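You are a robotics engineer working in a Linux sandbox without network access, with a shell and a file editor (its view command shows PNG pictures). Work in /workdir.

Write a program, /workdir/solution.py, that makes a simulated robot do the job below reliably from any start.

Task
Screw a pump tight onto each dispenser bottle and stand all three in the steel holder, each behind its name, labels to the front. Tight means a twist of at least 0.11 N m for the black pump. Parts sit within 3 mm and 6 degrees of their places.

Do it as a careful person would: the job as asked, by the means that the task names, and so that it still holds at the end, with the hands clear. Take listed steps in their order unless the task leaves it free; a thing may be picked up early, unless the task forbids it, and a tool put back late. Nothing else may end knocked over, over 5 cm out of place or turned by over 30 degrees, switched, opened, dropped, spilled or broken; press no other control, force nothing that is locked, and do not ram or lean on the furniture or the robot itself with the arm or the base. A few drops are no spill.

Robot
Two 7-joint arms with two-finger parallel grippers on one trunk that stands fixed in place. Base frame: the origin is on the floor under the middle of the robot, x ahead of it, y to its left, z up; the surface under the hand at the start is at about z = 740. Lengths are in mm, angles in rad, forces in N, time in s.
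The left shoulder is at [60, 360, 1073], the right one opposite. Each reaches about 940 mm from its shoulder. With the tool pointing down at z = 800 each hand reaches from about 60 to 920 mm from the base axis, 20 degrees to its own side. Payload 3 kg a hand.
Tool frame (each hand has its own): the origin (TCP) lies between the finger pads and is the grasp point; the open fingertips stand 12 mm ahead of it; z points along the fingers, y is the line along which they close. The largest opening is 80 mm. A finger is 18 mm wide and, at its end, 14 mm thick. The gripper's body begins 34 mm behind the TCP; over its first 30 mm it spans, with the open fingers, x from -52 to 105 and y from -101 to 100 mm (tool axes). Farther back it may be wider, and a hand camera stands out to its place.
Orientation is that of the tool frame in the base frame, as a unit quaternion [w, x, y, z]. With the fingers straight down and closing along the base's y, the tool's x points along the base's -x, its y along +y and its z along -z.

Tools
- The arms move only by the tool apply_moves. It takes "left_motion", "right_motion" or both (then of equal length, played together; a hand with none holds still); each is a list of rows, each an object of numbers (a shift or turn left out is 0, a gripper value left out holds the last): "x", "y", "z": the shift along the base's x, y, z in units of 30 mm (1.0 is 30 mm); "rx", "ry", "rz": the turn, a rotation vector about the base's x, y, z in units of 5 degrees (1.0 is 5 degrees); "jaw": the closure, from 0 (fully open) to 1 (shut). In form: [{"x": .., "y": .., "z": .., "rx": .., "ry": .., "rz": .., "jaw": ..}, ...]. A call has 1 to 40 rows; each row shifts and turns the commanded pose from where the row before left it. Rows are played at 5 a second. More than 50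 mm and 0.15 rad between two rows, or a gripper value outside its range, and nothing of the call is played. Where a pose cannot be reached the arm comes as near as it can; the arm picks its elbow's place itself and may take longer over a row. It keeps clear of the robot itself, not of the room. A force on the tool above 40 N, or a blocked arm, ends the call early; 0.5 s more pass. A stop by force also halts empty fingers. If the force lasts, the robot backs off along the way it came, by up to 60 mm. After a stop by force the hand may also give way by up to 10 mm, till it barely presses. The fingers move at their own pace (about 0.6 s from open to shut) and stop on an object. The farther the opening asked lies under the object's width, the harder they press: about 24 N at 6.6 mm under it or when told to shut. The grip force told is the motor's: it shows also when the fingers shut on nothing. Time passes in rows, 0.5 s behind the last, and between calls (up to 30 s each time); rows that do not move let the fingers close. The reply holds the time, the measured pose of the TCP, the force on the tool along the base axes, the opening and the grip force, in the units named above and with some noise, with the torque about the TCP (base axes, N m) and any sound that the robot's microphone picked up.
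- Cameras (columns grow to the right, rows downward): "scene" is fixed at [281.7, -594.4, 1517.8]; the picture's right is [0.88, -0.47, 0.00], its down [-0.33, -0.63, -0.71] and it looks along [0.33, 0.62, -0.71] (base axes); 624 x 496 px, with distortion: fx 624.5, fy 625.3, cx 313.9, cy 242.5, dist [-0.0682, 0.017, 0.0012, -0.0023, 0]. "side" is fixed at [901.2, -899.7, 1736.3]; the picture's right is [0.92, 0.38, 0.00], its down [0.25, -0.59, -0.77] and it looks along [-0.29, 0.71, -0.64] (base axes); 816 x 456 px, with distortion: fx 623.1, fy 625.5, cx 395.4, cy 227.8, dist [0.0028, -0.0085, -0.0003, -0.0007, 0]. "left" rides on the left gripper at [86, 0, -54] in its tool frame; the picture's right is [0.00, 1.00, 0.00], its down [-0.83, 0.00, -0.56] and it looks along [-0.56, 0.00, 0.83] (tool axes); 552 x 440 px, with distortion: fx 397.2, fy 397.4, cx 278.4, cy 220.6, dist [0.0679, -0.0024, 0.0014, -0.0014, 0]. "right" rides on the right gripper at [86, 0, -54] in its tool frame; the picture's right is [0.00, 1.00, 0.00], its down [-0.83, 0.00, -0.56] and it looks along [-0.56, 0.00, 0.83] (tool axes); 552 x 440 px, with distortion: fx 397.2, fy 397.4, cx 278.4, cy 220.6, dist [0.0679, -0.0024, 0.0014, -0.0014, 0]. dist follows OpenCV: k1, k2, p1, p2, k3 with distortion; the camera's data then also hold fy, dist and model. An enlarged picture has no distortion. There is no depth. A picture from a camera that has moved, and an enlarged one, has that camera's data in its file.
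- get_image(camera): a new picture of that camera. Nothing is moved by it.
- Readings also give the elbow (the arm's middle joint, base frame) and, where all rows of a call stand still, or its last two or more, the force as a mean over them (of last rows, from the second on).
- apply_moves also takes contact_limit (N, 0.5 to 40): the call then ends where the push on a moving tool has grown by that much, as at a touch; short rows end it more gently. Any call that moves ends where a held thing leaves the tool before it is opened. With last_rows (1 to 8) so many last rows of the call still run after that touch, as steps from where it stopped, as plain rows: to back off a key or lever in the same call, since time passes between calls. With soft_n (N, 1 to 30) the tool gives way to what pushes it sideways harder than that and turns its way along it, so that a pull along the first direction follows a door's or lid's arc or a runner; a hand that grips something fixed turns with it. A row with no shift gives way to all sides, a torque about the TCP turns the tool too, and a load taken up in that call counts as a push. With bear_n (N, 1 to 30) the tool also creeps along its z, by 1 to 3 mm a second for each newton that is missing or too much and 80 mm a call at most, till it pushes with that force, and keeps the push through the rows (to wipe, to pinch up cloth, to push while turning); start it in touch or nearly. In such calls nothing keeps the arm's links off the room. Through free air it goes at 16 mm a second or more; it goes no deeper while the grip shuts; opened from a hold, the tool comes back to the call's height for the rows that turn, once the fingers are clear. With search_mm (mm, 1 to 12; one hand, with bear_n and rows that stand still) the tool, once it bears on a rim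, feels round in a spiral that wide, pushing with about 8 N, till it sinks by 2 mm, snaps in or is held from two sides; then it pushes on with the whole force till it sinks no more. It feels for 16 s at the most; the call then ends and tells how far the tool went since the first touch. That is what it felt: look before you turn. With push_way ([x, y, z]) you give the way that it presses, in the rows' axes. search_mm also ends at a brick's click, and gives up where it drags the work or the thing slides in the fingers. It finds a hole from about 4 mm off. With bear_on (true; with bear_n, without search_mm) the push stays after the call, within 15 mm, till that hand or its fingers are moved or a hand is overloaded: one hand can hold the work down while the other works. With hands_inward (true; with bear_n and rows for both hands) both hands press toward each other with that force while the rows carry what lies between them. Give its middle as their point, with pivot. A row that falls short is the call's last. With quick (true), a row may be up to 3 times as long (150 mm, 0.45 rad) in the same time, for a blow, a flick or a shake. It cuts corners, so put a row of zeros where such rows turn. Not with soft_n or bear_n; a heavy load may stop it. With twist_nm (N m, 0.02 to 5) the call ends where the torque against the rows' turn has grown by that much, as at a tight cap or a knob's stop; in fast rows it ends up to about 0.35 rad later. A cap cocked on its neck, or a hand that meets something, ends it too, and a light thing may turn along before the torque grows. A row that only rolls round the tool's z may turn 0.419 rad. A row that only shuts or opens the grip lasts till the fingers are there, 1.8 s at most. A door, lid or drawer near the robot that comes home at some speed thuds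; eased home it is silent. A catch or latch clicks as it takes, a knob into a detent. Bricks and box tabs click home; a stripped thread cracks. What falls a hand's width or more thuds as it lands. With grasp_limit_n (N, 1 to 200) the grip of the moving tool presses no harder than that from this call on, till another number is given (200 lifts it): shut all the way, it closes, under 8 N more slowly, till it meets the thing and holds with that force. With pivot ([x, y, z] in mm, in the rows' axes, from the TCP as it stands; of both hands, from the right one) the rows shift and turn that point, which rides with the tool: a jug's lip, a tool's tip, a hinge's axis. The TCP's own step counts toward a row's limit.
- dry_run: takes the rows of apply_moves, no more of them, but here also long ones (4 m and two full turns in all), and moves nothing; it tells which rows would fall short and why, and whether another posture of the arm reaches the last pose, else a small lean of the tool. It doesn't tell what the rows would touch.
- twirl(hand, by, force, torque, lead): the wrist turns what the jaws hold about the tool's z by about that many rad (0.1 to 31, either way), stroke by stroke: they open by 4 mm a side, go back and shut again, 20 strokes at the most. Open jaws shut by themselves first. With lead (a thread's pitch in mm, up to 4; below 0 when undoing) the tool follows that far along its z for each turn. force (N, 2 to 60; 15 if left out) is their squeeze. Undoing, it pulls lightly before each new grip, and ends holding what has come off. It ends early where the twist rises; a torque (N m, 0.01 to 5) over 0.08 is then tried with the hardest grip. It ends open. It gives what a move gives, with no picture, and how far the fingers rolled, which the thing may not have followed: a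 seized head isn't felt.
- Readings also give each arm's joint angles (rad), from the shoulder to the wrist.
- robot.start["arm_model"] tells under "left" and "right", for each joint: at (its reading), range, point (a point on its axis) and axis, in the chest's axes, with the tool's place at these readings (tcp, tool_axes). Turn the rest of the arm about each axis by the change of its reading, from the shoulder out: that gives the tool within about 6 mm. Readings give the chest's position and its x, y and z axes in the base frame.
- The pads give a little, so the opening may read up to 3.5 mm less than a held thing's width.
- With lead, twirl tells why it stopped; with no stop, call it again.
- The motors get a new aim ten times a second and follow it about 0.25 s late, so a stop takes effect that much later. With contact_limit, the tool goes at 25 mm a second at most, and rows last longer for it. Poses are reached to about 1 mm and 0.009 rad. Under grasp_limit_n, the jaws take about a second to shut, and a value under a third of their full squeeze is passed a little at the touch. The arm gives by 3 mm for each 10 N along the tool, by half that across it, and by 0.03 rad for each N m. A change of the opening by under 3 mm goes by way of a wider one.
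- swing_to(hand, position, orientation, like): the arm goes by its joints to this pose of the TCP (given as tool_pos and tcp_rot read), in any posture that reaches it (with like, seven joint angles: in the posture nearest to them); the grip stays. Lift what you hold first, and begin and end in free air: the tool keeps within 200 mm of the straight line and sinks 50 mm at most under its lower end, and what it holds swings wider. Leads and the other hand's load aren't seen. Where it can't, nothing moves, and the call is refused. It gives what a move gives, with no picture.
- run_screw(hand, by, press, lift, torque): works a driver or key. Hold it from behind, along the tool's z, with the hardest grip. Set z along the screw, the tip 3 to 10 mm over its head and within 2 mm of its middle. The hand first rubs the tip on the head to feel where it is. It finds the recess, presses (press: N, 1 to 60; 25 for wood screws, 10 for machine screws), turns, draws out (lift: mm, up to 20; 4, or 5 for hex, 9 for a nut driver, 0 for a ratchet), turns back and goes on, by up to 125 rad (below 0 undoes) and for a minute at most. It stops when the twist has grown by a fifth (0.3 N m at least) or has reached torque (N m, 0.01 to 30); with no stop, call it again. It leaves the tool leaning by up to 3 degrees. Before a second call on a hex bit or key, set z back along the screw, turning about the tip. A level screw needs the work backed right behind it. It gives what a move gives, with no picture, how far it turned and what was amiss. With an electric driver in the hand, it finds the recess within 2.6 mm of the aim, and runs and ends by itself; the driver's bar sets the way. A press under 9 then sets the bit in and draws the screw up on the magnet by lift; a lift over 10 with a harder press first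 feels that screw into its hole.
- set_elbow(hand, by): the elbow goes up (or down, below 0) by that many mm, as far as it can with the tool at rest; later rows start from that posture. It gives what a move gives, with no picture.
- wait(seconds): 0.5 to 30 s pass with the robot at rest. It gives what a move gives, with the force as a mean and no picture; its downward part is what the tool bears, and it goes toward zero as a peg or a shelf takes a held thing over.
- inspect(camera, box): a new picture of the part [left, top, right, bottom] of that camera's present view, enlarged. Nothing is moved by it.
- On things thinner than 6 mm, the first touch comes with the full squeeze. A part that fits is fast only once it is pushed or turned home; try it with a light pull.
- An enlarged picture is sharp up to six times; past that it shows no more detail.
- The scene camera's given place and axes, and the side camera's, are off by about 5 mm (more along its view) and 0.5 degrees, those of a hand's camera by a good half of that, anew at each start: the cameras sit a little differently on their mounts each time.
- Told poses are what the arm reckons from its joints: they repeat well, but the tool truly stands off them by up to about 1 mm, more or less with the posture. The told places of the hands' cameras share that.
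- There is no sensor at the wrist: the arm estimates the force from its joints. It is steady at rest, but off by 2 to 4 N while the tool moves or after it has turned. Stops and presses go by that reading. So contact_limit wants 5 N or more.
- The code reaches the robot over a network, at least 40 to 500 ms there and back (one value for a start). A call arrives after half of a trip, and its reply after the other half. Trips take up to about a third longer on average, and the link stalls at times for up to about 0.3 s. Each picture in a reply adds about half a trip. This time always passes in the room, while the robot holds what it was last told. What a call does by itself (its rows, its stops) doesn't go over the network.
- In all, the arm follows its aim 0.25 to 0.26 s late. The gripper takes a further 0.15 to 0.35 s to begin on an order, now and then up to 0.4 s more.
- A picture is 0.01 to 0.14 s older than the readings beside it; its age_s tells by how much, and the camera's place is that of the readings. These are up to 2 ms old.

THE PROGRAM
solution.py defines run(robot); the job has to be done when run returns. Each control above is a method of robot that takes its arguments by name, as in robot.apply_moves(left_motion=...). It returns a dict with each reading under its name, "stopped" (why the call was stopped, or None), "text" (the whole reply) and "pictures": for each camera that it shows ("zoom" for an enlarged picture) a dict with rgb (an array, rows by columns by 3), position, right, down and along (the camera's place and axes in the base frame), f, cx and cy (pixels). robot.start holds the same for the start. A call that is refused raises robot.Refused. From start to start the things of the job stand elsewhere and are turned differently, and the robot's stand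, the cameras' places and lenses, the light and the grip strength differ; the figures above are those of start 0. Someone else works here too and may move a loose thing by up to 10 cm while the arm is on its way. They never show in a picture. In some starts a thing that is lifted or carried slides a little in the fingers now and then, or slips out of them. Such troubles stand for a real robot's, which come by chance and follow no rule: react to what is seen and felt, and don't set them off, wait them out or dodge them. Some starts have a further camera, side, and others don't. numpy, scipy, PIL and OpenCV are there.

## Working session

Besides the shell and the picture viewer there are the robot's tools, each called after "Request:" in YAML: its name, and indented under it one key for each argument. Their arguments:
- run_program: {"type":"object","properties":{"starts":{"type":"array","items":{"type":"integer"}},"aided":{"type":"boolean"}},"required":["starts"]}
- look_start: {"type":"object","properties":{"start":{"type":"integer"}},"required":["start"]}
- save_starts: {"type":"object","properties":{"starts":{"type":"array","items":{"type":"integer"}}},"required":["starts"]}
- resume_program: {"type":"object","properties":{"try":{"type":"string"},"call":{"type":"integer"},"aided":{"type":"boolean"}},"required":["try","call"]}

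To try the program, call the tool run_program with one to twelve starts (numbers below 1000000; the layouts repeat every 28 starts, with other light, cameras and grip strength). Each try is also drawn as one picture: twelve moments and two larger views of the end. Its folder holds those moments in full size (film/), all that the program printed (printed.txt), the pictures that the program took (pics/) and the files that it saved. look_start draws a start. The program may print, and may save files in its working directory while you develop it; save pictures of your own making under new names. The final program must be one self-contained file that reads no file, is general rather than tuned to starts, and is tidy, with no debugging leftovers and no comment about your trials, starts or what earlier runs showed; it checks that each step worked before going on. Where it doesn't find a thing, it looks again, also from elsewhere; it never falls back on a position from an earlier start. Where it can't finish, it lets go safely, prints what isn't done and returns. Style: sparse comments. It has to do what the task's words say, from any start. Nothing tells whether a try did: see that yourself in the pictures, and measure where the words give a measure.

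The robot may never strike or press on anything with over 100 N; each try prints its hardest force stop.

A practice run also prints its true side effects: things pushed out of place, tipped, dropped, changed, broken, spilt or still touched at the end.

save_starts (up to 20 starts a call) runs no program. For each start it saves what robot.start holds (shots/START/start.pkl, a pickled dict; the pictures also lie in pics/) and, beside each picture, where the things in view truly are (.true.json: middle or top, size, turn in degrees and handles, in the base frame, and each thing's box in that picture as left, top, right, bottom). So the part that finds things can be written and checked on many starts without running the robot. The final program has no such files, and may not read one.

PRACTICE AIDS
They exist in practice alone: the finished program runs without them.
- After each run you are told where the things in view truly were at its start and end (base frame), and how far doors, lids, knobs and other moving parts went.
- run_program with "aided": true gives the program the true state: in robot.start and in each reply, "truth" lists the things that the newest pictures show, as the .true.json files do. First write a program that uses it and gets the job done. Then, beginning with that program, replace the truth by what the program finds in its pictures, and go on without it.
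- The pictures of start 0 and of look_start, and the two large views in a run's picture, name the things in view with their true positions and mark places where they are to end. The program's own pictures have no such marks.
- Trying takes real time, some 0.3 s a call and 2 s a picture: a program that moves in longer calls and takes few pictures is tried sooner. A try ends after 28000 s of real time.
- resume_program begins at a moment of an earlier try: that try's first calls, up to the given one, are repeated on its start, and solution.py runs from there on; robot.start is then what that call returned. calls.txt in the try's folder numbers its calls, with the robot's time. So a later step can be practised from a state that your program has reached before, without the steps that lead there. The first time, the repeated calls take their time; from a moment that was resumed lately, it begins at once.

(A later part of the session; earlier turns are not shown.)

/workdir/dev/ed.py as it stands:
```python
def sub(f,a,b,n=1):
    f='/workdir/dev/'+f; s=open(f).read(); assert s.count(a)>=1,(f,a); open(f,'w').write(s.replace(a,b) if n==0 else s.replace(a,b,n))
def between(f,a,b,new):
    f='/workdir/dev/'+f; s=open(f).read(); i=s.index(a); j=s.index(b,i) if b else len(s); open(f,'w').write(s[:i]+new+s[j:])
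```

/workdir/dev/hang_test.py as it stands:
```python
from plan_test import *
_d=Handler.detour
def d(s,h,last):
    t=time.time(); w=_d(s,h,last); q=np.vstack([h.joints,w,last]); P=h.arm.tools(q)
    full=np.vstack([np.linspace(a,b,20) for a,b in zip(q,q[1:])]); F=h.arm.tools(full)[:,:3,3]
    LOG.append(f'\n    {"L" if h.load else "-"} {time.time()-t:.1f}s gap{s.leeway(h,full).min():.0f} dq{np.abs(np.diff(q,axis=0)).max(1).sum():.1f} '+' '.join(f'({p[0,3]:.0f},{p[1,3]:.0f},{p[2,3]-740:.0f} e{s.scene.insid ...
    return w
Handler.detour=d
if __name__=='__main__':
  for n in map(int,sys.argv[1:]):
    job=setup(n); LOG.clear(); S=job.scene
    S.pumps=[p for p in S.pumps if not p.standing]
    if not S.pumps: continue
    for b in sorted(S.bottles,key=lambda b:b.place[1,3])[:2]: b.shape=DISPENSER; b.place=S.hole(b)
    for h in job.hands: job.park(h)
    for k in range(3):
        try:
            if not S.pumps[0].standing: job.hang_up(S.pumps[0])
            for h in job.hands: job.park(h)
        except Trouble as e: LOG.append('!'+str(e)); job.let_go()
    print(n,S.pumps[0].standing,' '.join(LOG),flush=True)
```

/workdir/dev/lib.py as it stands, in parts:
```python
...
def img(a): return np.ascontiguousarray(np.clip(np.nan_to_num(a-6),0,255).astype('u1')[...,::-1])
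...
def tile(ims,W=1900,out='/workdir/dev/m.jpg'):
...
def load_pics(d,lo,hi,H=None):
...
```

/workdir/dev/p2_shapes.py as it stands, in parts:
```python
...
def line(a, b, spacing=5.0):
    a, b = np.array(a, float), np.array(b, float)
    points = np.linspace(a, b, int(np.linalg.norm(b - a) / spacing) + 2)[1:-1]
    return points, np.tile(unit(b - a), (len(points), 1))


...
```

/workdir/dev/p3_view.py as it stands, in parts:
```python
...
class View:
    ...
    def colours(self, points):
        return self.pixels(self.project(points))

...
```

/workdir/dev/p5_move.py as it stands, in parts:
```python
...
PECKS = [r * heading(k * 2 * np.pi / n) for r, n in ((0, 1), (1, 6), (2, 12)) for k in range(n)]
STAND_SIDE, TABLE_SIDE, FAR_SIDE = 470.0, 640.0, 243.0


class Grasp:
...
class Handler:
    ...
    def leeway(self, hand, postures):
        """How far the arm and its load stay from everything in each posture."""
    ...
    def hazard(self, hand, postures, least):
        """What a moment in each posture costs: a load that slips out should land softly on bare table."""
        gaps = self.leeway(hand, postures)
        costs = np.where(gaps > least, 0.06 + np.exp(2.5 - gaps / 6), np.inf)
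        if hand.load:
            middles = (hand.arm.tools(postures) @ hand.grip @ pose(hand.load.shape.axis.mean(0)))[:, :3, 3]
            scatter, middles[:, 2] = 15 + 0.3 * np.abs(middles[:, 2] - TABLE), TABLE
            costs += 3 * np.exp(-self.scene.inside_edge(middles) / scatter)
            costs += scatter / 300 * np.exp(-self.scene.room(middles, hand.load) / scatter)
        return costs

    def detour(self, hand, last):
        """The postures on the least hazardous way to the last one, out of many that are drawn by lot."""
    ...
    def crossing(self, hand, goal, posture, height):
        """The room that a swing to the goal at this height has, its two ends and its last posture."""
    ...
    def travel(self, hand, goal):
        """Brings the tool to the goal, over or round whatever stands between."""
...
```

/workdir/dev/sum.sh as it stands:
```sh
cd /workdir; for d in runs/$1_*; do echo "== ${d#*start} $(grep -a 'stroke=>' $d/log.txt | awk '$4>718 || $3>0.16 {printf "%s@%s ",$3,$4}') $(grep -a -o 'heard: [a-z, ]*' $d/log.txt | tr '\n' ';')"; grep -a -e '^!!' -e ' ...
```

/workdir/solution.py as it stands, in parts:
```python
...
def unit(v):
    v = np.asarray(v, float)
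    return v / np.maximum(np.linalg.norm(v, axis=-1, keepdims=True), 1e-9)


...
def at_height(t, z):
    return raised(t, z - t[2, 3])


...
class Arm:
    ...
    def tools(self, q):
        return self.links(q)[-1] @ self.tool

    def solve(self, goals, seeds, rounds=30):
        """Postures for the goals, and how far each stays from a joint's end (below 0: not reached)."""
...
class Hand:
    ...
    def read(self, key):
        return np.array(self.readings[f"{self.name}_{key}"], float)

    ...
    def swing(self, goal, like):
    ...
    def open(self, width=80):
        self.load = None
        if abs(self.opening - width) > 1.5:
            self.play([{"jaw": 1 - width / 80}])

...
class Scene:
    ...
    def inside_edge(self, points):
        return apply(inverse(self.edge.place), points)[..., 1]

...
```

View /workdir/runs/040_start42014/film.png

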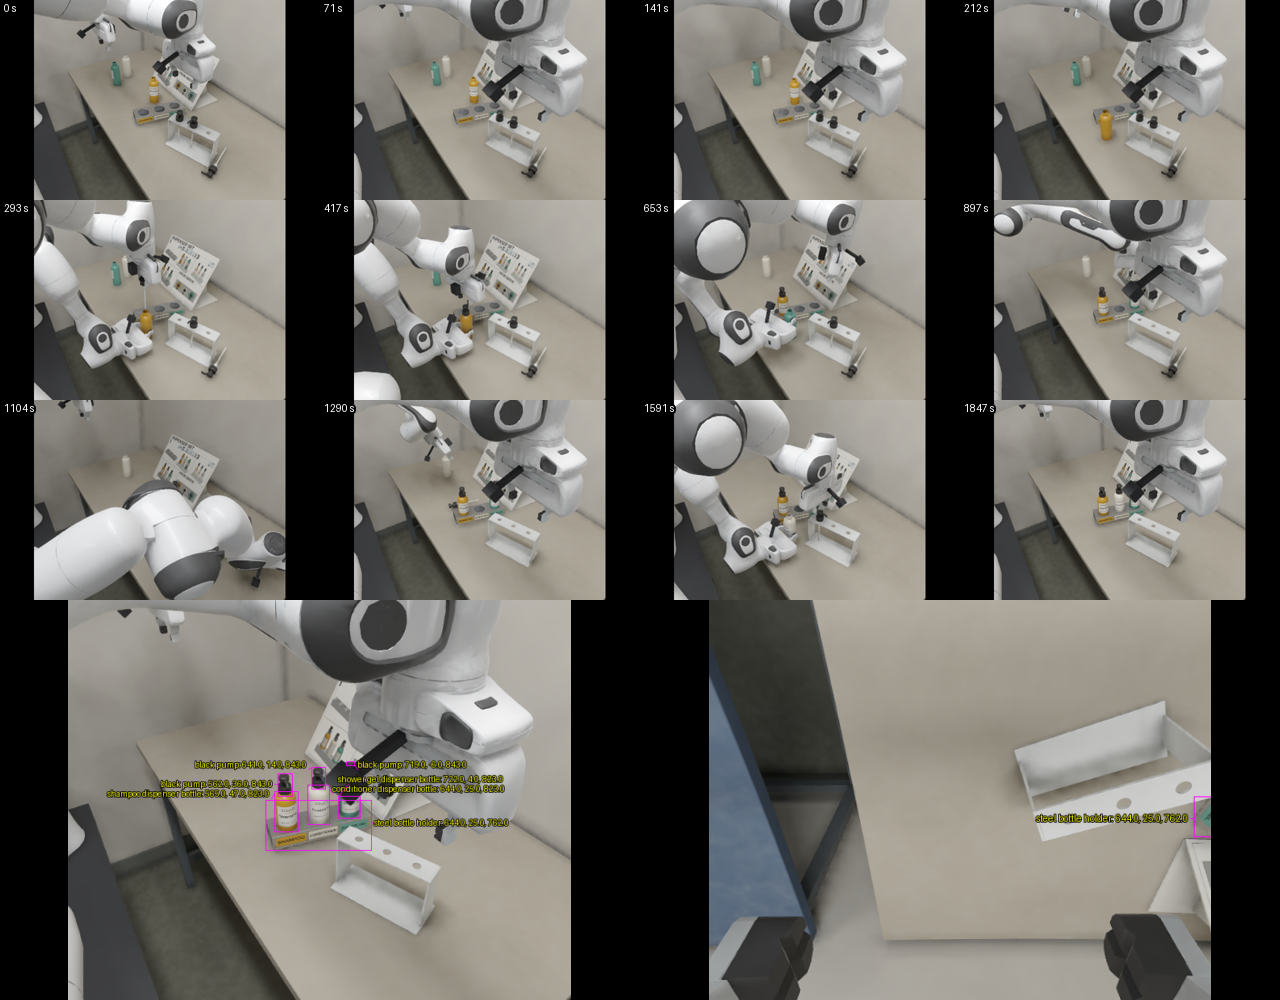

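```bash
cd /workdir/dev; export OMP_NUM_THREADS=1; cat > t.py <<'E'
from lib import *
ims=[]
for d in sorted(glob.glob('/workdir/runs/040_*')):
    V,H=load_pics(d,1,25)
    a,b=np.meshgrid(np.arange(850,-850,-3.6),np.arange(1200,150,-3.6))
    with np.errstate(all='ignore'):
        import warnings; warnings.simplefilter('ignore')
        im=img(np.nanmedian([v.colours(np.dstack([b,a,0*a+740])) for v in V],0))
    for y in (-600,-500,500,600): x=int((850-y)/3.6); cv2.line(im,(x,0),(x,400),(0,255,255),1)
    for x in (1000,): y=int((1200-x)/3.6); cv2.line(im,(0,y),(600,y),(0,255,255),1)
    cv2.putText(im,d[-2:],(5,15),0,.5,(0,0,255),2); ims.append(im)
tile(ims,1450)
E
python t.py
```

```text
(no output)
```

View /workdir/dev/m.jpg

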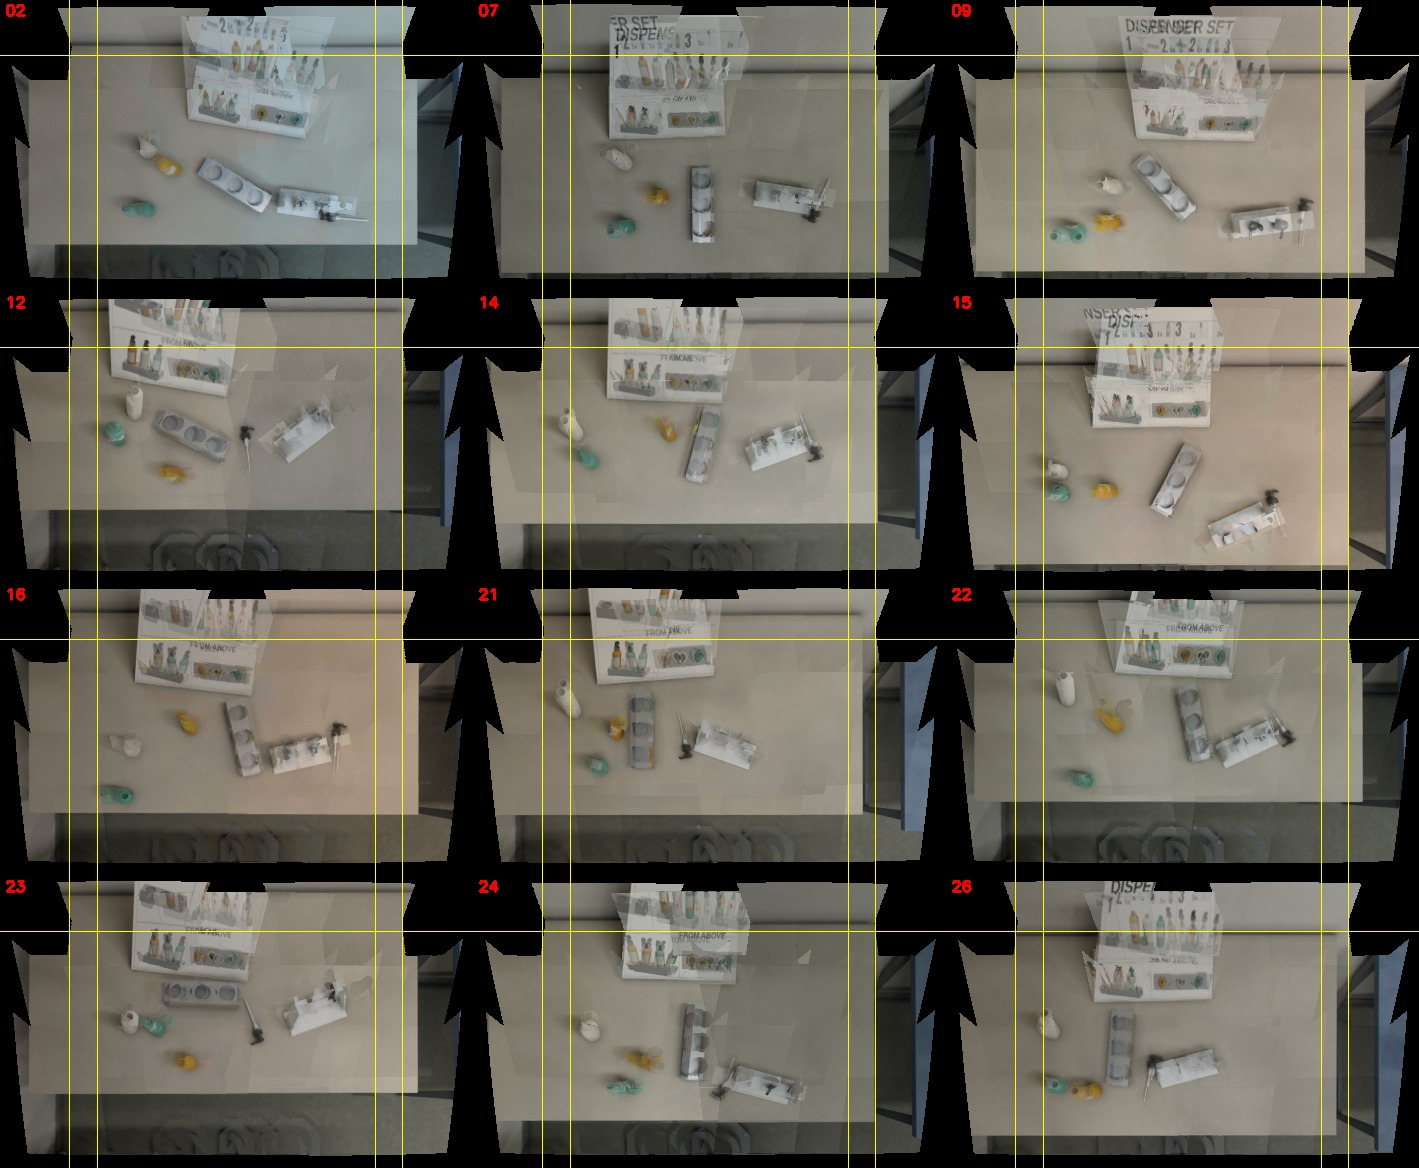

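```bash
cd /workdir/dev; export OMP_NUM_THREADS=1 OPENBLAS_NUM_THREADS=1; cat > e.py <<'E'
from ed import *
sub('p5_move.py','''            costs += 3 * np.exp(-self.scene.inside_edge(middles) / scatter)
''','''            margins = np.minimum(self.scene.inside_edge(middles), (WITHIN_REACH - np.abs(middles[:, :2])).min(1))
            costs += 3 * np.exp(-margins / scatter)
''')
sub('p5_move.py','''470.0, 640.0, 243.0
''','''470.0, 640.0, 243.0
WITHIN_REACH = 960.0, 570.0
''')
E
python e.py; (python hang_test.py 2 7 9 13 14 16 > a.txt &); python hang_test.py 3 4 5 19 22 23; sleep 10; cat a.txt; cd ..; cat dev/p[0-9]_*.py > solution.py; python -m pyflakes solution.py; awk 'length>120' solution.py; wc -l solution.py; sed -n '/def leeway/,/def park/p' solution.py
```

```text
3 True pumR75 
    L 3.0s gap12 dq2.3 (482,-302,69 e165) (446,-322,76 e130) (514,-368,80 e197) (672,-322,189 e356) (698,-121,212 e381) (551,-56,299 e234)
4 True pumR65 
    L 2.8s gap21 dq2.3 (567,-424,69 e244) (589,-417,96 e266) (687,-472,81 e365) (710,-303,246 e387) (678,-265,337 e356) (578,-179,299 e255) 
    - 2.0s gap47 dq2.0 (470,430,440 e148) (361,226,457 e39) (173,21,565 e-149) (137,-7,474 e-186) (127,-127,473 e-195) 
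    - 2.1s gap47 dq2.0 (127,-127,473 e-195) (115,-61,487 e-207) (234,57,493 e-88) (352,233,455 e30) (470,430,440 e148)
5 True pumR65 
    L 5.1s gap13 dq3.0 (735,-443,69 e411) (725,-492,82 e401) (779,-377,129 e455) (748,-380,203 e424) (719,-195,224 e395) (662,-353,299 e338)
19 True pumR90 
    L 5.4s gap28 dq2.9 (671,-413,69 e250) (647,-334,88 e227) (695,-339,155 e275) (667,-341,209 e247) (715,-366,309 e295) (755,-288,298 e335)
22 True pum- pumR90 
    L 11.5s gap10 dq2.1 (804,-310,69 e383) (804,-324,77 e383) (783,-318,174 e362) (789,-217,193 e367) (753,-140,191 e331) (730,-56,243 e308) (681,77,194 e259) (670,113,117 e248) (691,98,75 e269) (651,112,72 e229) LAID pumR65 
    L 6.9s gap16 dq2.1 (551,181,72 e129) (649,112,157 e227) (705,50,223 e283) (722,-151,185 e300) (721,-147,272 e300) (652,-293,299 e231)
23 True pumR65 
    L 3.2s gap10 dq2.5 (632,-77,69 e215) (579,-67,68 e162) (590,-74,87 e173) (592,0,167 e175) (728,-108,269 e312) (721,-346,299 e304)
2 True pum- pum- pum- pumR110 
    L 5.5s gap11 dq1.5 (376,-381,69 e53) (380,-421,77 e56) (380,-509,62 e56) (455,-503,54 e132) (629,-386,76 e305) (664,-412,72 e341) LAID pumR90 
    L 2.2s gap18 dq2.0 (606,-371,72 e282) (587,-262,126 e264) (594,-268,255 e271) (469,-252,298 e146)
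7 True pum- pumR110 
    L 4.3s gap28 dq1.5 (436,-447,69 e220) (493,-469,78 e277) (620,-449,61 e404) (732,-413,72 e516) LAID pumR90 
    L 2.4s gap12 dq2.1 (632,-344,72 e416) (653,-268,122 e437) (623,-257,213 e407) (483,-335,298 e267)
9 True pumR65 
    L 3.2s gap16 dq3.0 (452,-468,69 e232) (496,-449,85 e275) (625,-291,131 e404) (587,-297,130 e367) (525,-210,202 e304) (511,-222,247 e290) (414,-343,299 e193)
13 True pumR65 
    L 5.9s gap15 dq4.1 (594,-437,69 e320) (629,-452,80 e355) (582,-440,167 e307) (666,-258,199 e392) (671,-446,85 e396) (694,-307,108 e420) (651,-313,193 e377) (604,-283,300 e330) (565,-331,299 e291)
14 True pumR55 
    L 3.8s gap20 dq3.1 (606,-409,69 e241) (506,-427,58 e141) (514,-398,91 e149) (580,-312,149 e215) (598,-348,275 e233) (657,-299,300 e292)
16 True pumR65 
    L 6.2s gap9 dq4.2 (638,-391,69 e270) (637,-464,93 e269) (683,-337,186 e315) (723,-353,156 e356) (742,-232,85 e374) (726,-406,97 e358) (706,-323,174 e339) (654,-194,272 e287) (596,-293,299 e228)
1729 solution.py
    def leeway(self, hand, postures):
        """How far the arm and its load stay from everything in each posture."""
        gaps = [self.clearance(hand, postures, hand.opening)]
        if hand.load:
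            outline = np.vstack([hand.load.shape.corners[::4], hand.load.shape.axis])
            points = np.array([apply(tool @ hand.grip, outline) for tool in hand.arm.tools(postures)])
            gaps += [part.distance(points).min(1) for part in self.scene.parts if part is not hand.load]
            gaps.append(points[..., 2].min(1) - TABLE)
        return np.min(gaps, 0)

    def hazard(self, hand, postures, least):
        """What a moment in each posture costs: a load that slips out should land softly on bare table."""
        gaps = self.leeway(hand, postures)
        costs = np.where(gaps > least, 0.06 + np.exp(2.5 - gaps / 6), np.inf)
        if hand.load:
            middles = (hand.arm.tools(postures) @ hand.grip @ pose(hand.load.shape.axis.mean(0)))[:, :3, 3]
            scatter, middles[:, 2] = 15 + 0.3 * np.abs(middles[:, 2] - TABLE), TABLE
            margins = np.minimum(self.scene.inside_edge(middles), (WITHIN_REACH - np.abs(middles[:, :2])).min(1))
            costs += 3 * np.exp(-margins / scatter)
            costs += scatter / 300 * np.exp(-self.scene.room(middles, hand.load) / scatter)
        return costs

    def detour(self, hand, last):
        """The postures on the least hazardous way to the last one, out of many that are drawn by lot."""
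        arm, chance, ends, count = hand.arm, self.chance, np.array([hand.joints, last]), 1200
        seeds = ends[0] + chance.uniform(-0.3, 1.3, (count, 1)).clip(0, 1) * (ends[1] - ends[0])
        spots = np.vstack([arm.tools(ends)[:, :3, 3], (620, hand.side * 150, 800 if hand.load else 1100)])
        goals = arm.tools(seeds)
        goals[:, :3, 3] = chance.dirichlet([0.5] * 3, count) @ spots + chance.normal(0, (60, 60, 20), (count, 3))
        goals[:, 2, 3] += 260 * chance.random(count) ** 3
        postures, slack = arm.solve(goals, seeds)
        nodes, least = np.vstack([ends, postures[slack > 0.08]]), min(self.leeway(hand, ends[:1])[0] - 1, 2)
        hazards, lengths = self.hazard(hand, nodes, least), 0.3 + np.abs(nodes[:, None] - nodes).max(2)
        costs, known = lengths * (hazards[:, None] + hazards) / 2, np.zeros(lengths.shape, bool)
        places = arm.tools(nodes)[:, :3, 3]
        spans = (np.linalg.norm(places[:, None] - places, axis=2) / 250) ** 2 + (lengths / 1.2) ** 2
        costs[spans > 3] = np.inf
        # Only the swings of the best way so far are worked out; long ones that are not are trusted less and less.
        for doubt in np.geomspace(0.1, 1e3, 300):
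            guesses = np.where(known, costs, costs * (1 + doubt * spans))
            before, way = dijkstra(guesses, indices=0, return_predecessors=True)[1], [1]
            if before[1] < 0:
                break
            while way[0]:
                way.insert(0, before[way[0]])
            if known[way[:-1], way[1:]].all():
                return nodes[way[1:-1]]
            for a, b in zip(way, way[1:]):
                if not known[a, b]:
                    costs[a, b] = lengths[a, b] * self.hazard(hand, np.linspace(nodes[a], nodes[b], 20), least).mean()
                    known[a, b] = True
        raise NoWay(f"there is no free way for the {hand.name} hand")

    def crossing(self, hand, goal, posture, height):
        """The room that a swing to the goal at this height has, its two ends and its last posture."""
        arm, ends = hand.arm, []
        for low in (hand.aim, goal):
            end = at_height(low, max(low[2, 3], height))
            inward = (arm.shoulder - end[:3, 3]) * (1, 1, 0)
            if np.linalg.norm(inward) > 700:
                end[:3, 3] += 0.4 * unit(inward) * max(end[2, 3] - max(low[2, 3], 1060), 0)
            ends.append(end)
        (first, second), slack = arm.solve(ends, np.array([hand.joints, posture]))
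        gap = self.leeway(hand, np.linspace(first, second, 24)).min() if slack.min() > 0.02 else -1
        return gap, ends, second

    def travel(self, hand, goal):
        """Brings the tool to the goal, over or round whatever stands between."""
        start = hand.aim
        if apart(start, goal) < 20 and start[:3, 2] @ goal[:3, 2] > 0.95:
            return hand.move(*hand.way_to(goal, 3) if start[:3, 0] @ goal[:3, 0] < 0.9 else [goal])
        (posture,), (slack,) = hand.arm.natural(goal)
        if slack < 0.02:
            raise Trouble(f"the {hand.name} hand can't reach there")
        options = []
        for height in range(900, 1300, 40):
            if not options or options[-1][0] < 25 and not hand.load:
                options.append(self.crossing(hand, goal, posture, height))
        gap, (first, last), like = max(options, key=lambda option: option[0])
        if hand.load or gap < 3:
            for between in self.detour(hand, posture):
                hand.swing(hand.arm.tools(between[None])[0], between)
            return hand.swing(goal, posture)
        if first[2, 3] > start[2, 3]:
            hand.move(at_height(start, min(first[2, 3], max(start[2, 3], 1060))), first)
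        hand.swing(last, like)
        if last[2, 3] > goal[2, 3]:
            hand.move(at_height(goal, min(last[2, 3], max(goal[2, 3], 1060))), goal)
    def park(self, hand):
python3.13: No module named pyflakes
```

```bash
cd /workdir/dev; export OMP_NUM_THREADS=1 OPENBLAS_NUM_THREADS=1; cat > e.py <<'E'
from ed import *
between('p5_move.py','    def crossing(self','    def travel(self','''    def crossing(self, hand, goal, posture):
        """The two ends and the last posture of the lowest roomy swing to over the goal, or None."""
        arm, best, most = hand.arm, None, 3
        for height in range(900, 1300, 40):
            ends = []
            for low in (hand.aim, goal):
                end = at_height(low, max(low[2, 3], height))
                inward = (arm.shoulder - end[:3, 3]) * (1, 1, 0)
                if np.linalg.norm(inward) > 700:
                    end[:3, 3] += 0.4 * unit(inward) * max(end[2, 3] - max(low[2, 3], 1060), 0)
                ends.append(end)
            (first, second), slack = arm.solve(ends, np.array([hand.joints, posture]))
            gap = self.leeway(hand, np.linspace(first, second, 24)).min() if slack.min() > 0.02 else -1
            if gap > most:
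                best, most = (*ends, second), gap
            if most >= 25:
                break
        return best

''')
between('p5_move.py','        options = []\n        for height in range(900','        if first[2, 3] > start','''        crossing = None if hand.load else self.crossing(hand, goal, posture)
        if not crossing:
            for between in self.detour(hand, posture):
                hand.swing(hand.arm.tools(between[None])[0], between)
            return hand.swing(goal, posture)
        first, last, like = crossing
''')
E
python e.py; python hang_test.py 3 12; cd ..; cat dev/p[0-9]_*.py > solution.py; python - <<'E'
import ast,re,collections
s=open('/workdir/solution.py').read(); t=ast.parse(s)
c=collections.Counter(re.findall(r'[A-Za-z_]\w*',s))
names=[n.name for n in ast.walk(t) if isinstance(n,(ast.FunctionDef,ast.ClassDef))]+[n.id for n in ast.walk(t) if isinstance(n,ast.Name) and isinstance(n.ctx,ast.Store)]
print('unused',{n for n in names if c[n]<2})
E
awk 'length>120' solution.py; cp solution.py dev/old/final_a.py
```

```text
3 True pumR75 
    L 2.9s gap12 dq2.1 (482,-302,69 e165) (472,-346,50 e156) (499,-358,86 e182) (617,-278,173 e300) (671,-173,233 e354) (551,-56,299 e234)
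12 True pumR75 
    L 2.0s gap20 dq2.7 (680,-31,69 e261) (744,-24,142 e324) (767,-14,170 e347) (756,-77,255 e336) (725,-297,299 e305)
unused set()
```

Request:
run_program:
  starts: [56003,56004,56005,56008,56011,56013,56018,56019,56000,56020,56025,56027]

```text
start 56003: the program ran to its end; ended at 1380 s after 779 calls; force stops 0; side effects: none; picture: runs/041_start56003/film.png
truly, at the start (base frame, mm): steel bottle holder middle [543.0, 137.0, 762.0], turned 135.0 degrees; shampoo dispenser bottle middle [651.0, 300.0, 816.0], turned -14.0 degrees; conditioner dispenser bottle middle [719.0, 458.0, 816.0], turned -61.0 degrees; shower gel dispenser bottle middle [460.0, 417.0, 816.0], turned -96.0 degrees; black pump middle [543.0, -58.0, 834.0], turned -90.0 degrees; black pump middle [532.0, -117.0, 834.0], turned -115.0 degrees; black pump middle [532.0, -288.0, 752.0], turned -87.0 degrees; white draining rack middle [542.0, -122.0, 807.0], turned -100.0 degrees; leaflet middle [892.0, 168.0, 873.0], turned -93.0 degrees
truly, at the end (base frame, mm): steel bottle holder middle [543.0, 137.0, 762.0], turned 135.0 degrees; shampoo dispenser bottle middle [601.0, 78.0, 823.0], turned 134.0 degrees; conditioner dispenser bottle middle [543.0, 137.0, 823.0], turned 136.0 degrees; shower gel dispenser bottle middle [486.0, 196.0, 823.0], turned 135.0 degrees; black pump middle [494.0, 204.0, 843.0], turned 134.0 degrees; black pump middle [609.0, 86.0, 843.0], turned 133.0 degrees; black pump middle [550.0, 145.0, 843.0], turned 136.0 degrees

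start 56004: the program ran to its end; ended at 1303 s after 762 calls; force stops 0; side effects: none; picture: runs/041_start56004/film.png
truly, at the start (base frame, mm): steel bottle holder middle [625.0, 95.0, 762.0], turned 68.0 degrees; shampoo dispenser bottle middle [432.0, 233.0, 816.0], turned -31.0 degrees; conditioner dispenser bottle middle [635.0, 416.0, 816.0], turned 119.0 degrees; shower gel dispenser bottle middle [532.0, 392.0, 816.0], turned 156.0 degrees; black pump middle [568.0, -182.0, 834.0], turned -92.0 degrees; black pump middle [556.0, -241.0, 834.0], turned -117.0 degrees; black pump middle [536.0, -379.0, 752.0], turned 69.0 degrees; white draining rack middle [565.0, -246.0, 807.0], turned -102.0 degrees
truly, at the end (base frame, mm): steel bottle holder middle [625.0, 95.0, 762.0], turned 68.0 degrees; shampoo dispenser bottle middle [595.0, 20.0, 823.0], turned 67.0 degrees; conditioner dispenser bottle middle [625.0, 95.0, 823.0], turned 69.0 degrees; shower gel dispenser bottle middle [656.0, 170.0, 823.0], turned 68.0 degrees; black pump middle [605.0, 16.0, 843.0], turned 68.0 degrees; black pump middle [667.0, 166.0, 843.0], turned 68.0 degrees; black pump middle [635.0, 91.0, 843.0], turned 67.0 degrees; white draining rack middle [565.0, -246.0, 807.0], turned -102.0 degrees

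start 56005: the program ran to its end; ended at 1308 s after 798 calls; force stops 0; side effects: none; picture: runs/041_start56005/film.png
truly, at the start (base frame, mm): steel bottle holder middle [647.0, 27.0, 762.0], turned -115.0 degrees; shampoo dispenser bottle middle [598.0, 211.0, 816.0], turned 74.0 degrees; conditioner dispenser bottle middle [647.0, 302.0, 816.0], turned -116.0 degrees; shower gel dispenser bottle middle [425.0, 355.0, 816.0], turned 75.0 degrees; black pump middle [606.0, -236.0, 834.0], turned -58.0 degrees; black pump middle [628.0, -292.0, 834.0], turned -83.0 degrees; black pump middle [694.0, -390.0, 752.0], turned -12.0 degrees; white draining rack middle [639.0, -290.0, 807.0], turned -68.0 degrees; leaflet middle [915.0, 120.0, 873.0], turned -92.0 degrees
truly, at the end (base frame, mm): steel bottle holder middle [647.0, 27.0, 762.0], turned -115.0 degrees; shampoo dispenser bottle middle [682.0, 101.0, 823.0], turned -115.0 degrees; conditioner dispenser bottle middle [648.0, 27.0, 823.0], turned -114.0 degrees; shower gel dispenser bottle middle [612.0, -49.0, 823.0], turned -115.0 degrees; black pump middle [672.0, 106.0, 843.0], turned -115.0 degrees; black pump middle [638.0, 32.0, 843.0], turned -116.0 degrees; black pump middle [602.0, -44.0, 843.0], turned -115.0 degrees; white draining rack middle [639.0, -291.0, 807.0], turned -68.0 degrees

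start 56008: the program ran to its end; ended at 1645 s after 828 calls; force stops 0; side effects: none; picture: runs/041_start56008/film.png
truly, at the start (base frame, mm): steel bottle holder middle [602.0, 56.0, 762.0], turned -36.0 degrees; shampoo dispenser bottle middle [492.0, 257.0, 816.0], turned -68.0 degrees; conditioner dispenser bottle middle [667.0, 267.0, 816.0], turned -140.0 degrees; shower gel dispenser bottle middle [419.0, 341.0, 816.0], turned 115.0 degrees; black pump middle [461.0, -148.0, 834.0], turned -111.0 degrees; black pump middle [430.0, -200.0, 834.0], turned -136.0 degrees; black pump middle [534.0, -398.0, 752.0], turned -78.0 degrees; white draining rack middle [438.0, -208.0, 807.0], turned -121.0 degrees
truly, at the end (base frame, mm): steel bottle holder middle [602.0, 56.0, 762.0], turned -36.0 degrees; shampoo dispenser bottle middle [536.0, 105.0, 823.0], turned -36.0 degrees; conditioner dispenser bottle middle [603.0, 55.0, 823.0], turned -34.0 degrees; shower gel dispenser bottle middle [668.0, 7.0, 823.0], turned -36.0 degrees; black pump middle [530.0, 96.0, 843.0], turned -37.0 degrees; black pump middle [596.0, 46.0, 843.0], turned -36.0 degrees; black pump middle [662.0, -2.0, 843.0], turned -36.0 degrees; white draining rack middle [438.0, -208.0, 807.0], turned -121.0 degrees

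start 56011: the program ran to its end; ended at 1464 s after 777 calls; force stops 0; side effects: none; picture: runs/041_start56011/film.png
truly, at the start (base frame, mm): steel bottle holder middle [497.0, -32.0, 762.0], turned 17.0 degrees; shampoo dispenser bottle middle [531.0, 182.0, 816.0], turned 21.0 degrees; conditioner dispenser bottle middle [447.0, 253.0, 816.0], turned 60.0 degrees; shower gel dispenser bottle middle [323.0, 244.0, 816.0], turned 10.0 degrees; black pump middle [514.0, -269.0, 752.0], turned 133.0 degrees; black pump middle [478.0, -398.0, 834.0], turned -119.0 degrees; black pump middle [460.0, -464.0, 834.0], turned -99.0 degrees; white draining rack middle [487.0, -403.0, 807.0], turned -104.0 degrees; leaflet middle [814.0, -39.0, 873.0], turned -91.0 degrees
truly, at the end (base frame, mm): steel bottle holder middle [497.0, -32.0, 762.0], turned 17.0 degrees; shampoo dispenser bottle middle [418.0, -57.0, 823.0], turned 18.0 degrees; conditioner dispenser bottle middle [498.0, -32.0, 823.0], turned 19.0 degrees; shower gel dispenser bottle middle [575.0, -7.0, 823.0], turned 17.0 degrees; black pump middle [501.0, -43.0, 843.0], turned 19.0 degrees; black pump middle [422.0, -67.0, 843.0], turned 19.0 degrees; black pump middle [580.0, -17.0, 843.0], turned 24.0 degrees; white draining rack middle [487.0, -403.0, 807.0], turned -104.0 degrees

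start 56013: the program ran to its end; ended at 1298 s after 796 calls; force stops 0; side effects: none; picture: runs/041_start56013/film.png
truly, at the start (base frame, mm): steel bottle holder middle [562.0, 39.0, 762.0], turned 89.0 degrees; shampoo dispenser bottle middle [460.0, 239.0, 816.0], turned 141.0 degrees; conditioner dispenser bottle middle [678.0, 350.0, 816.0], turned -126.0 degrees; shower gel dispenser bottle middle [427.0, 412.0, 816.0], turned -175.0 degrees; black pump middle [527.0, -205.0, 834.0], turned -68.0 degrees; black pump middle [540.0, -264.0, 834.0], turned -93.0 degrees; black pump middle [578.0, -412.0, 752.0], turned 74.0 degrees; white draining rack middle [551.0, -264.0, 807.0], turned -78.0 degrees; leaflet middle [787.0, 60.0, 873.0], turned -91.0 degrees
truly, at the end (base frame, mm): steel bottle holder middle [609.0, 68.0, 762.0], turned 88.0 degrees; shampoo dispenser bottle middle [606.0, -13.0, 823.0], turned 88.0 degrees; conditioner dispenser bottle middle [609.0, 68.0, 823.0], turned 89.0 degrees; shower gel dispenser bottle middle [611.0, 150.0, 823.0], turned 88.0 degrees; black pump middle [617.0, -13.0, 843.0], turned 86.0 degrees; black pump middle [620.0, 67.0, 843.0], turned 88.0 degrees; black pump middle [622.0, 150.0, 843.0], turned 88.0 degrees; white draining rack middle [551.0, -264.0, 807.0], turned -78.0 degrees

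start 56018: the program ran to its end; ended at 1278 s after 772 calls; force stops 0; side effects: none; picture: runs/041_start56018/film.png
truly, at the start (base frame, mm): steel bottle holder middle [595.0, 81.0, 762.0], turned -49.0 degrees; shampoo dispenser bottle middle [591.0, 252.0, 816.0], turned -80.0 degrees; conditioner dispenser bottle middle [484.0, 270.0, 816.0], turned -86.0 degrees; shower gel dispenser bottle middle [372.0, 380.0, 816.0], turned -108.0 degrees; black pump middle [553.0, -140.0, 834.0], turned -63.0 degrees; black pump middle [571.0, -198.0, 834.0], turned -88.0 degrees; black pump middle [624.0, -298.0, 752.0], turned -44.0 degrees; leaflet middle [851.0, 96.0, 873.0], turned -88.0 degrees; white draining rack middle [582.0, -197.0, 807.0], turned -73.0 degrees
truly, at the end (base frame, mm): steel bottle holder middle [595.0, 81.0, 762.0], turned -49.0 degrees; shampoo dispenser bottle middle [541.0, 143.0, 823.0], turned -50.0 degrees; conditioner dispenser bottle middle [595.0, 81.0, 823.0], turned -47.0 degrees; shower gel dispenser bottle middle [649.0, 19.0, 823.0], turned -49.0 degrees; black pump middle [533.0, 135.0, 843.0], turned -49.0 degrees; black pump middle [587.0, 74.0, 843.0], turned -48.0 degrees; black pump middle [641.0, 12.0, 843.0], turned -50.0 degrees

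start 56019: the program ran to its end; ended at 1625 s after 795 calls; force stops 0; side effects: none; picture: runs/041_start56019/film.png
truly, at the start (base frame, mm): steel bottle holder middle [680.0, 2.0, 762.0], turned -28.0 degrees; shampoo dispenser bottle middle [644.0, 213.0, 816.0], turned -49.0 degrees; conditioner dispenser bottle middle [797.0, 359.0, 816.0], turned -137.0 degrees; shower gel dispenser bottle middle [642.0, 416.0, 816.0], turned -80.0 degrees; black pump middle [674.0, -189.0, 834.0], turned -44.0 degrees; black pump middle [709.0, -237.0, 834.0], turned -69.0 degrees; black pump middle [620.0, -420.0, 752.0], turned 85.0 degrees; white draining rack middle [720.0, -233.0, 807.0], turned -54.0 degrees
truly, at the end (base frame, mm): steel bottle holder middle [680.0, 2.0, 762.0], turned -28.0 degrees; shampoo dispenser bottle middle [608.0, 41.0, 823.0], turned -27.0 degrees; conditioner dispenser bottle middle [680.0, 3.0, 823.0], turned -26.0 degrees; shower gel dispenser bottle middle [754.0, -36.0, 823.0], turned -28.0 degrees; black pump middle [603.0, 31.0, 843.0], turned -27.0 degrees; black pump middle [673.0, -5.0, 843.0], turned -40.0 degrees; black pump middle [749.0, -46.0, 843.0], turned -26.0 degrees

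start 56000: the program ran to its end; ended at 1770 s after 931 calls; force stops 1, the hardest at 40 N; side effects: none; picture: runs/041_start56000/film.png
truly, at the start (base frame, mm): steel bottle holder middle [665.0, 154.0, 762.0], turned 143.0 degrees; shampoo dispenser bottle middle [471.0, 206.0, 816.0], turned -35.0 degrees; conditioner dispenser bottle middle [644.0, 314.0, 816.0], turned -80.0 degrees; shower gel dispenser bottle middle [457.0, 358.0, 816.0], turned -55.0 degrees; black pump middle [588.0, -18.0, 752.0], turned 61.0 degrees; black pump middle [623.0, -246.0, 834.0], turned -130.0 degrees; black pump middle [594.0, -308.0, 834.0], turned -110.0 degrees; white draining rack middle [632.0, -253.0, 807.0], turned -115.0 degrees
truly, at the end (base frame, mm): steel bottle holder middle [665.0, 154.0, 762.0], turned 143.0 degrees; shampoo dispenser bottle middle [732.0, 105.0, 823.0], turned 144.0 degrees; conditioner dispenser bottle middle [666.0, 155.0, 823.0], turned 145.0 degrees; shower gel dispenser bottle middle [601.0, 204.0, 823.0], turned 143.0 degrees; black pump middle [607.0, 213.0, 843.0], turned 144.0 degrees; black pump middle [738.0, 114.0, 843.0], turned 144.0 degrees; black pump middle [673.0, 164.0, 843.0], turned 143.0 degrees
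Trying again: the right hand did not get through: stopped in row 4 (right hand): the force on the tool passed its limit at 40 N (the readings are from after the stop); the commanded pose is now the measured one.

start 56020: the program ran to its end; ended at 1242 s after 716 calls; force stops 0; side effects: none; picture: runs/041_start56020/film.png
truly, at the start (base frame, mm): steel bottle holder middle [535.0, -2.0, 762.0], turned -21.0 degrees; shampoo dispenser bottle middle [466.0, 237.0, 816.0], turned 167.0 degrees; conditioner dispenser bottle middle [694.0, 399.0, 816.0], turned 52.0 degrees; shower gel dispenser bottle middle [471.0, 389.0, 816.0], turned 55.0 degrees; black pump middle [547.0, -152.0, 834.0], turned -85.0 degrees; black pump middle [542.0, -212.0, 834.0], turned -110.0 degrees; black pump middle [536.0, -281.0, 834.0], turned -90.0 degrees; white draining rack middle [552.0, -216.0, 807.0], turned -95.0 degrees; leaflet middle [870.0, 121.0, 873.0], turned -82.0 degrees
truly, at the end (base frame, mm): steel bottle holder middle [535.0, -2.0, 762.0], turned -21.0 degrees; shampoo dispenser bottle middle [459.0, 29.0, 823.0], turned -21.0 degrees; conditioner dispenser bottle middle [535.0, -2.0, 823.0], turned -20.0 degrees; shower gel dispenser bottle middle [612.0, -32.0, 823.0], turned -21.0 degrees; black pump middle [456.0, 18.0, 843.0], turned -20.0 degrees; black pump middle [607.0, -42.0, 843.0], turned -23.0 degrees; black pump middle [531.0, -12.0, 843.0], turned -22.0 degrees
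Trying again: the left hand did not get through: stopped in row 5 (left hand): the held thing left the tool; the commanded pose is now the measured one.

start 56025: the program ran to its end; ended at 1561 s after 741 calls; force stops 0; side effects: none; picture: runs/041_start56025/film.png
truly, at the start (base frame, mm): steel bottle holder middle [529.0, 74.0, 762.0], turned -33.0 degrees; shampoo dispenser bottle middle [493.0, 271.0, 816.0], turned -42.0 degrees; conditioner dispenser bottle middle [593.0, 334.0, 816.0], turned -122.0 degrees; shower gel dispenser bottle middle [522.0, 457.0, 816.0], turned 96.0 degrees; black pump middle [585.0, -221.0, 834.0], turned -116.0 degrees; black pump middle [549.0, -270.0, 834.0], turned -141.0 degrees; black pump middle [508.0, -325.0, 834.0], turned -121.0 degrees; white draining rack middle [556.0, -279.0, 807.0], turned -126.0 degrees; leaflet middle [906.0, 28.0, 873.0], turned -90.0 degrees
truly, at the end (base frame, mm): steel bottle holder middle [529.0, 74.0, 762.0], turned -33.0 degrees; shampoo dispenser bottle middle [461.0, 119.0, 823.0], turned -32.0 degrees; conditioner dispenser bottle middle [529.0, 75.0, 823.0], turned -32.0 degrees; shower gel dispenser bottle middle [598.0, 29.0, 823.0], turned -33.0 degrees; black pump middle [455.0, 110.0, 843.0], turned -32.0 degrees; black pump middle [523.0, 66.0, 843.0], turned -33.0 degrees; black pump middle [592.0, 20.0, 843.0], turned -33.0 degrees; white draining rack middle [556.0, -279.0, 807.0], turned -126.0 degrees

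start 56027: the program ran to its end; ended at 1133 s after 709 calls; force stops 0; side effects: none; picture: runs/041_start56027/film.png
truly, at the start (base frame, mm): steel bottle holder middle [493.0, 32.0, 762.0], turned 136.0 degrees; shampoo dispenser bottle middle [467.0, 195.0, 816.0], turned 17.0 degrees; conditioner dispenser bottle middle [492.0, 415.0, 816.0], turned -87.0 degrees; shower gel dispenser bottle middle [319.0, 416.0, 816.0], turned 165.0 degrees; black pump middle [523.0, -172.0, 834.0], turned -114.0 degrees; black pump middle [489.0, -222.0, 834.0], turned -139.0 degrees; black pump middle [451.0, -279.0, 834.0], turned -119.0 degrees; white draining rack middle [497.0, -230.0, 807.0], turned -124.0 degrees; leaflet middle [779.0, -29.0, 873.0], turned -83.0 degrees
truly, at the end (base frame, mm): steel bottle holder middle [493.0, 32.0, 762.0], turned 136.0 degrees; shampoo dispenser bottle middle [553.0, -24.0, 823.0], turned 137.0 degrees; conditioner dispenser bottle middle [493.0, 31.0, 823.0], turned 138.0 degrees; shower gel dispenser bottle middle [434.0, 88.0, 823.0], turned 137.0 degrees; black pump middle [560.0, -17.0, 843.0], turned 136.0 degrees; black pump middle [501.0, 39.0, 843.0], turned 136.0 degrees; black pump middle [442.0, 96.0, 843.0], turned 137.0 degrees; white draining rack middle [497.0, -230.0, 807.0], turned -124.0 degrees
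```

```bash
cd /workdir; for d in runs/041_*; do echo "== ${d#*start}"; sed -e 's/did not get through: stopped//' -e 's/; the commanded.*//' $d/printed.txt | cut -c1-150 | uniq -c; done
```

```text
== 56000
      1 Trying again: the right hand  in row 4 (right hand): the force on the tool passed its limit at 40 N (the readings are from after the stop)
== 56003
== 56004
== 56005
== 56008
== 56011
== 56013
== 56018
== 56019
== 56020
      1 Trying again: the left hand  in row 5 (left hand): the held thing left the tool
== 56025
== 56027
```

```bash
cd /workdir; cat > dev/cs.py <<'E'
import sys
L=[l.split() for l in open(f'/workdir/runs/{sys.argv[1]}/calls.txt')]
a,b=(int(x) for x in sys.argv[2:4]) if len(sys.argv)>2 else (1,9999)
o='';p=0
for l in L:
    n,t,k=int(l[0]),float(l[1]),l[3]
    if a<=n<=b:
        c={'apply_moves':'m','swing_to':'S','get_image':'I','inspect':'Z'}.get(k,k)
        o+=(f' [{n}]' if n%20==0 else '')+c if b-a>200 else f' {n}{c}{t-p:.1f}'
    p=t
print(o)
E
for s in 56011 56019 56000; do echo $s; python dev/cs.py 041_start$s; done; grep -v -e 's apply_moves$' -e 's swing_to$' -e 's get_image$' -e 's inspect$' runs/041_start56000/calls.txt
```

```text
56011
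SSISISISISSISISISIS [20]SZmZmZmZSSZmZmZmZSSI [40]SSZmZmZmZSSSZmmmmmmm [60]mSZmSZmmmmmmmmmmmmmI [80]mmmmmmmmmmmmmmmmmmmm [100]ZmmmmmmmmmmmmZmmmmmm [120]mmmmmmZmmmmmmmmmZmmm [140]mmmmmmmmmmZmmmmmmmmm [160]mmmZmSmmSSISISISISSm [180]ISISISISSZmZmZmZSmSZ [200]mmmmmmmImZmmmmmmmmmm [220]mmZZSSZmZmZmZSSmISIS [240]ISISSISISISISSZmmmmm [260]mmmmmmImmmmmmSSISISI [280]SISSISISISISSZmZmZmZ [300]SSSZmmmmmmmmSZmmSmZm [320]mmmmmmmmmmmmImmmmmmm [340]mmmmmmmmmmmmmZmmmmmm [360]mmmmmmZmmmmmmmmmmmmZ [380]mmmmmmmmmmmmmmZmSmmS [400]SISISISISSmISISISISS [420]ZmZmZmZSmSZmmmmmmmmm [440]mImZmmmmmmmmmmmmZZSS [460]ZmZmZmZSSmISISISISSI [480]SISISISmSmZmmmmmmmmm [500]SSSSSSZSmmmmmmmmmSSI [520]SISISISSmISISISISSZm [540]mmmmmmImmmmmmSISISIS [560]ISSISISISISSZmZmZmZS [580]SSZmmmmmmmmSZmSZmmmm [600]mmmmmmmmImmmmmmmmmmm [620]mmmmmmmmZmmmmmmmmmmm [640]ZmmmmmmmmmmmmZmmmmmm [660]mmmmmmZmmmmmmmmmmmmm [680]ZmmmmmmmmZmSmmSSISIS [700]ISISSmISISISISSZmZmZ [720]mZSmSZmmmmmmmmmmImZm [740]mmmmmmmZZSSZmZmZmZSS [760]mISISISISSISISISIS
56019
SSISISISISSISISISIS [20]SZmZmZmZSSZmZmZmZSSI [40]SSISSZmmmmmmmmmmmImm [60]mmmmSISISISISSISISIS [80]ISSZmZmZmZSSSZmmmmSZ [100]mmSmZmmmmmmmmmmImmmm [120]mmmmmmmmmmmmmmmmZmmm [140]mmmmmmmmZmmmmmmmmmmm [160]mZmmmmmmmmmmmmmZmSmm [180]SSISISISISSmISISISIS [200]SZmZmZmZSmSZmmmmmmmm [220]ImZmmmmmmmmmmmZZSSZm [240]ZmZmZSSmISISISISSISI [260]SISISSZmmmmmmmmmmmmm [280]ImmmmmmSISISISISSISI [300]SISISSZmZmZmZSSSZmmm [320]mmmmmSZmmSmZmmmmmmmm [340]mmImmmmmmmmmmmmmmmmm [360]mmmmmmZmmmmmmmmmmmmZ [380]mmmmmmmmmmmmZmmmmmmm [400]mmZmmmmmmmmmmmmmmZmS [420]mmSSISISISISSmISISIS [440]ISSZmZmZmZSmSZmmmmmm [460]mmImZmmmmmmmmmmmmZZm [480]SSZmZmZmZSSISISISISS [500]mISISISISmSmZmmmmSSS [520]SSSZSmmmmmmmmmmSSISI [540]SISISSmISISISISSZmmm [560]mmmmmmmmmmImmmmmSISI [580]SISISSISISISISSZmZmZ [600]mZSSSZmmmmmmmmSZmmSm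 [620]ZmmmmmmmmmmmImmmmmmm [640]mmmmmmmmmmmmmZmmmmmm [660]mmmmmmZmmmmmmmmmmmmZ [680]mmmmmmmmmmmmmmmmZmmm [700]mmmmmZmSmmSSISISISIS [720]SmISISISISSZmZmZmZSm [740]SZmmmmmmmmImZmmmmmmm [760]mmmmZZmSSZmZmZmZSSIS [780]ISISISSmISISISIS
56000
SSISISISISSISISISIS [20]SZmZmZmZSSZmZmZmZSSI [40]SSZmmmmmmmmmmmImmmmm [60]SISISISISSISISISISSZ [80]mZmZmZSSSZmmmmmmmmSZ [100]mSZmmmmmmmmmmImmmmmm [120]mmmmmmmmmmmmmmZmmmmm [140]mmmmmZmmmmmmmmmmmmZm [160]mmmmmmmZmmmmmmmmmmmm [180]mZmmmmmmmmmmmZmSmmSS [200]ISISISISSmISISISISSZ [220]mZmZmZSmSZmmmmmmmImZ [240]mmmmmmmmZZSSZmZmZmZS [260]SmISISISISSISISISISS [280]ZmmmmmmmmmmmmImmmmmm [300]SISISISISSISISISISSZ [320]mZmZmZSSSZmmmmmmmSZm [340]mSmZmmmmmmmImmmmmmmm [360]mmmmmmmmmmmmmmmmmmmZ [380]mmmmmmmmmmmmZmmmmmmm [400]mmmmmZmmmmmmmmmmmmZm [420]mmmmmmmmmmmmmmmZmmmm [440]mmmmmmmmmZmSmmSSISIS [460]ISISSmISISISISSZmZmZ [480]mZSmSZmmmmmmmmmmmImZ [500]mmmmmmmmmmmmZZmSSZmZ [520]mZmZSSmISISISISSISIS [540]ISISmSmZmmmmmSSSSSSZ [560]SmmmmmmmmmmSSISISISI [580]SSmISISISISSZmmmmmmm [600]mmImmmmmSISISISISSIS [620]ISISISSZmZmZmZSSSZmm [640]mmmmSZmmSmZmmmmmmmIm [660]mmmmmmmmmmmmmmmmmmmm [680]mmmmmmmmmmmmmmmmmmmm [700]mmmmmmmZmmmmmmmmmmmm [720]ZmmmmmmmmmmmmZmmmmmm [740]mmmmmmmmmZmmmmmmmmmm [760]ZmmmmmmmmmmmmmmZmmmm [780]mmmmSmmmSSISISISISSm [800]ISISISISSZmZmZmZSSSZ [820]mmmmmmSZmmZmmmmmmmmm [840]mmZmSmmSSISISISISSmI [860]SISISISSZmZmZmZSmSZm [880]mmmmmmmmmmImZmmmmmmm [900]mZZSSZmZmZmZSSmISISI [920]SISSISISISIS
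```

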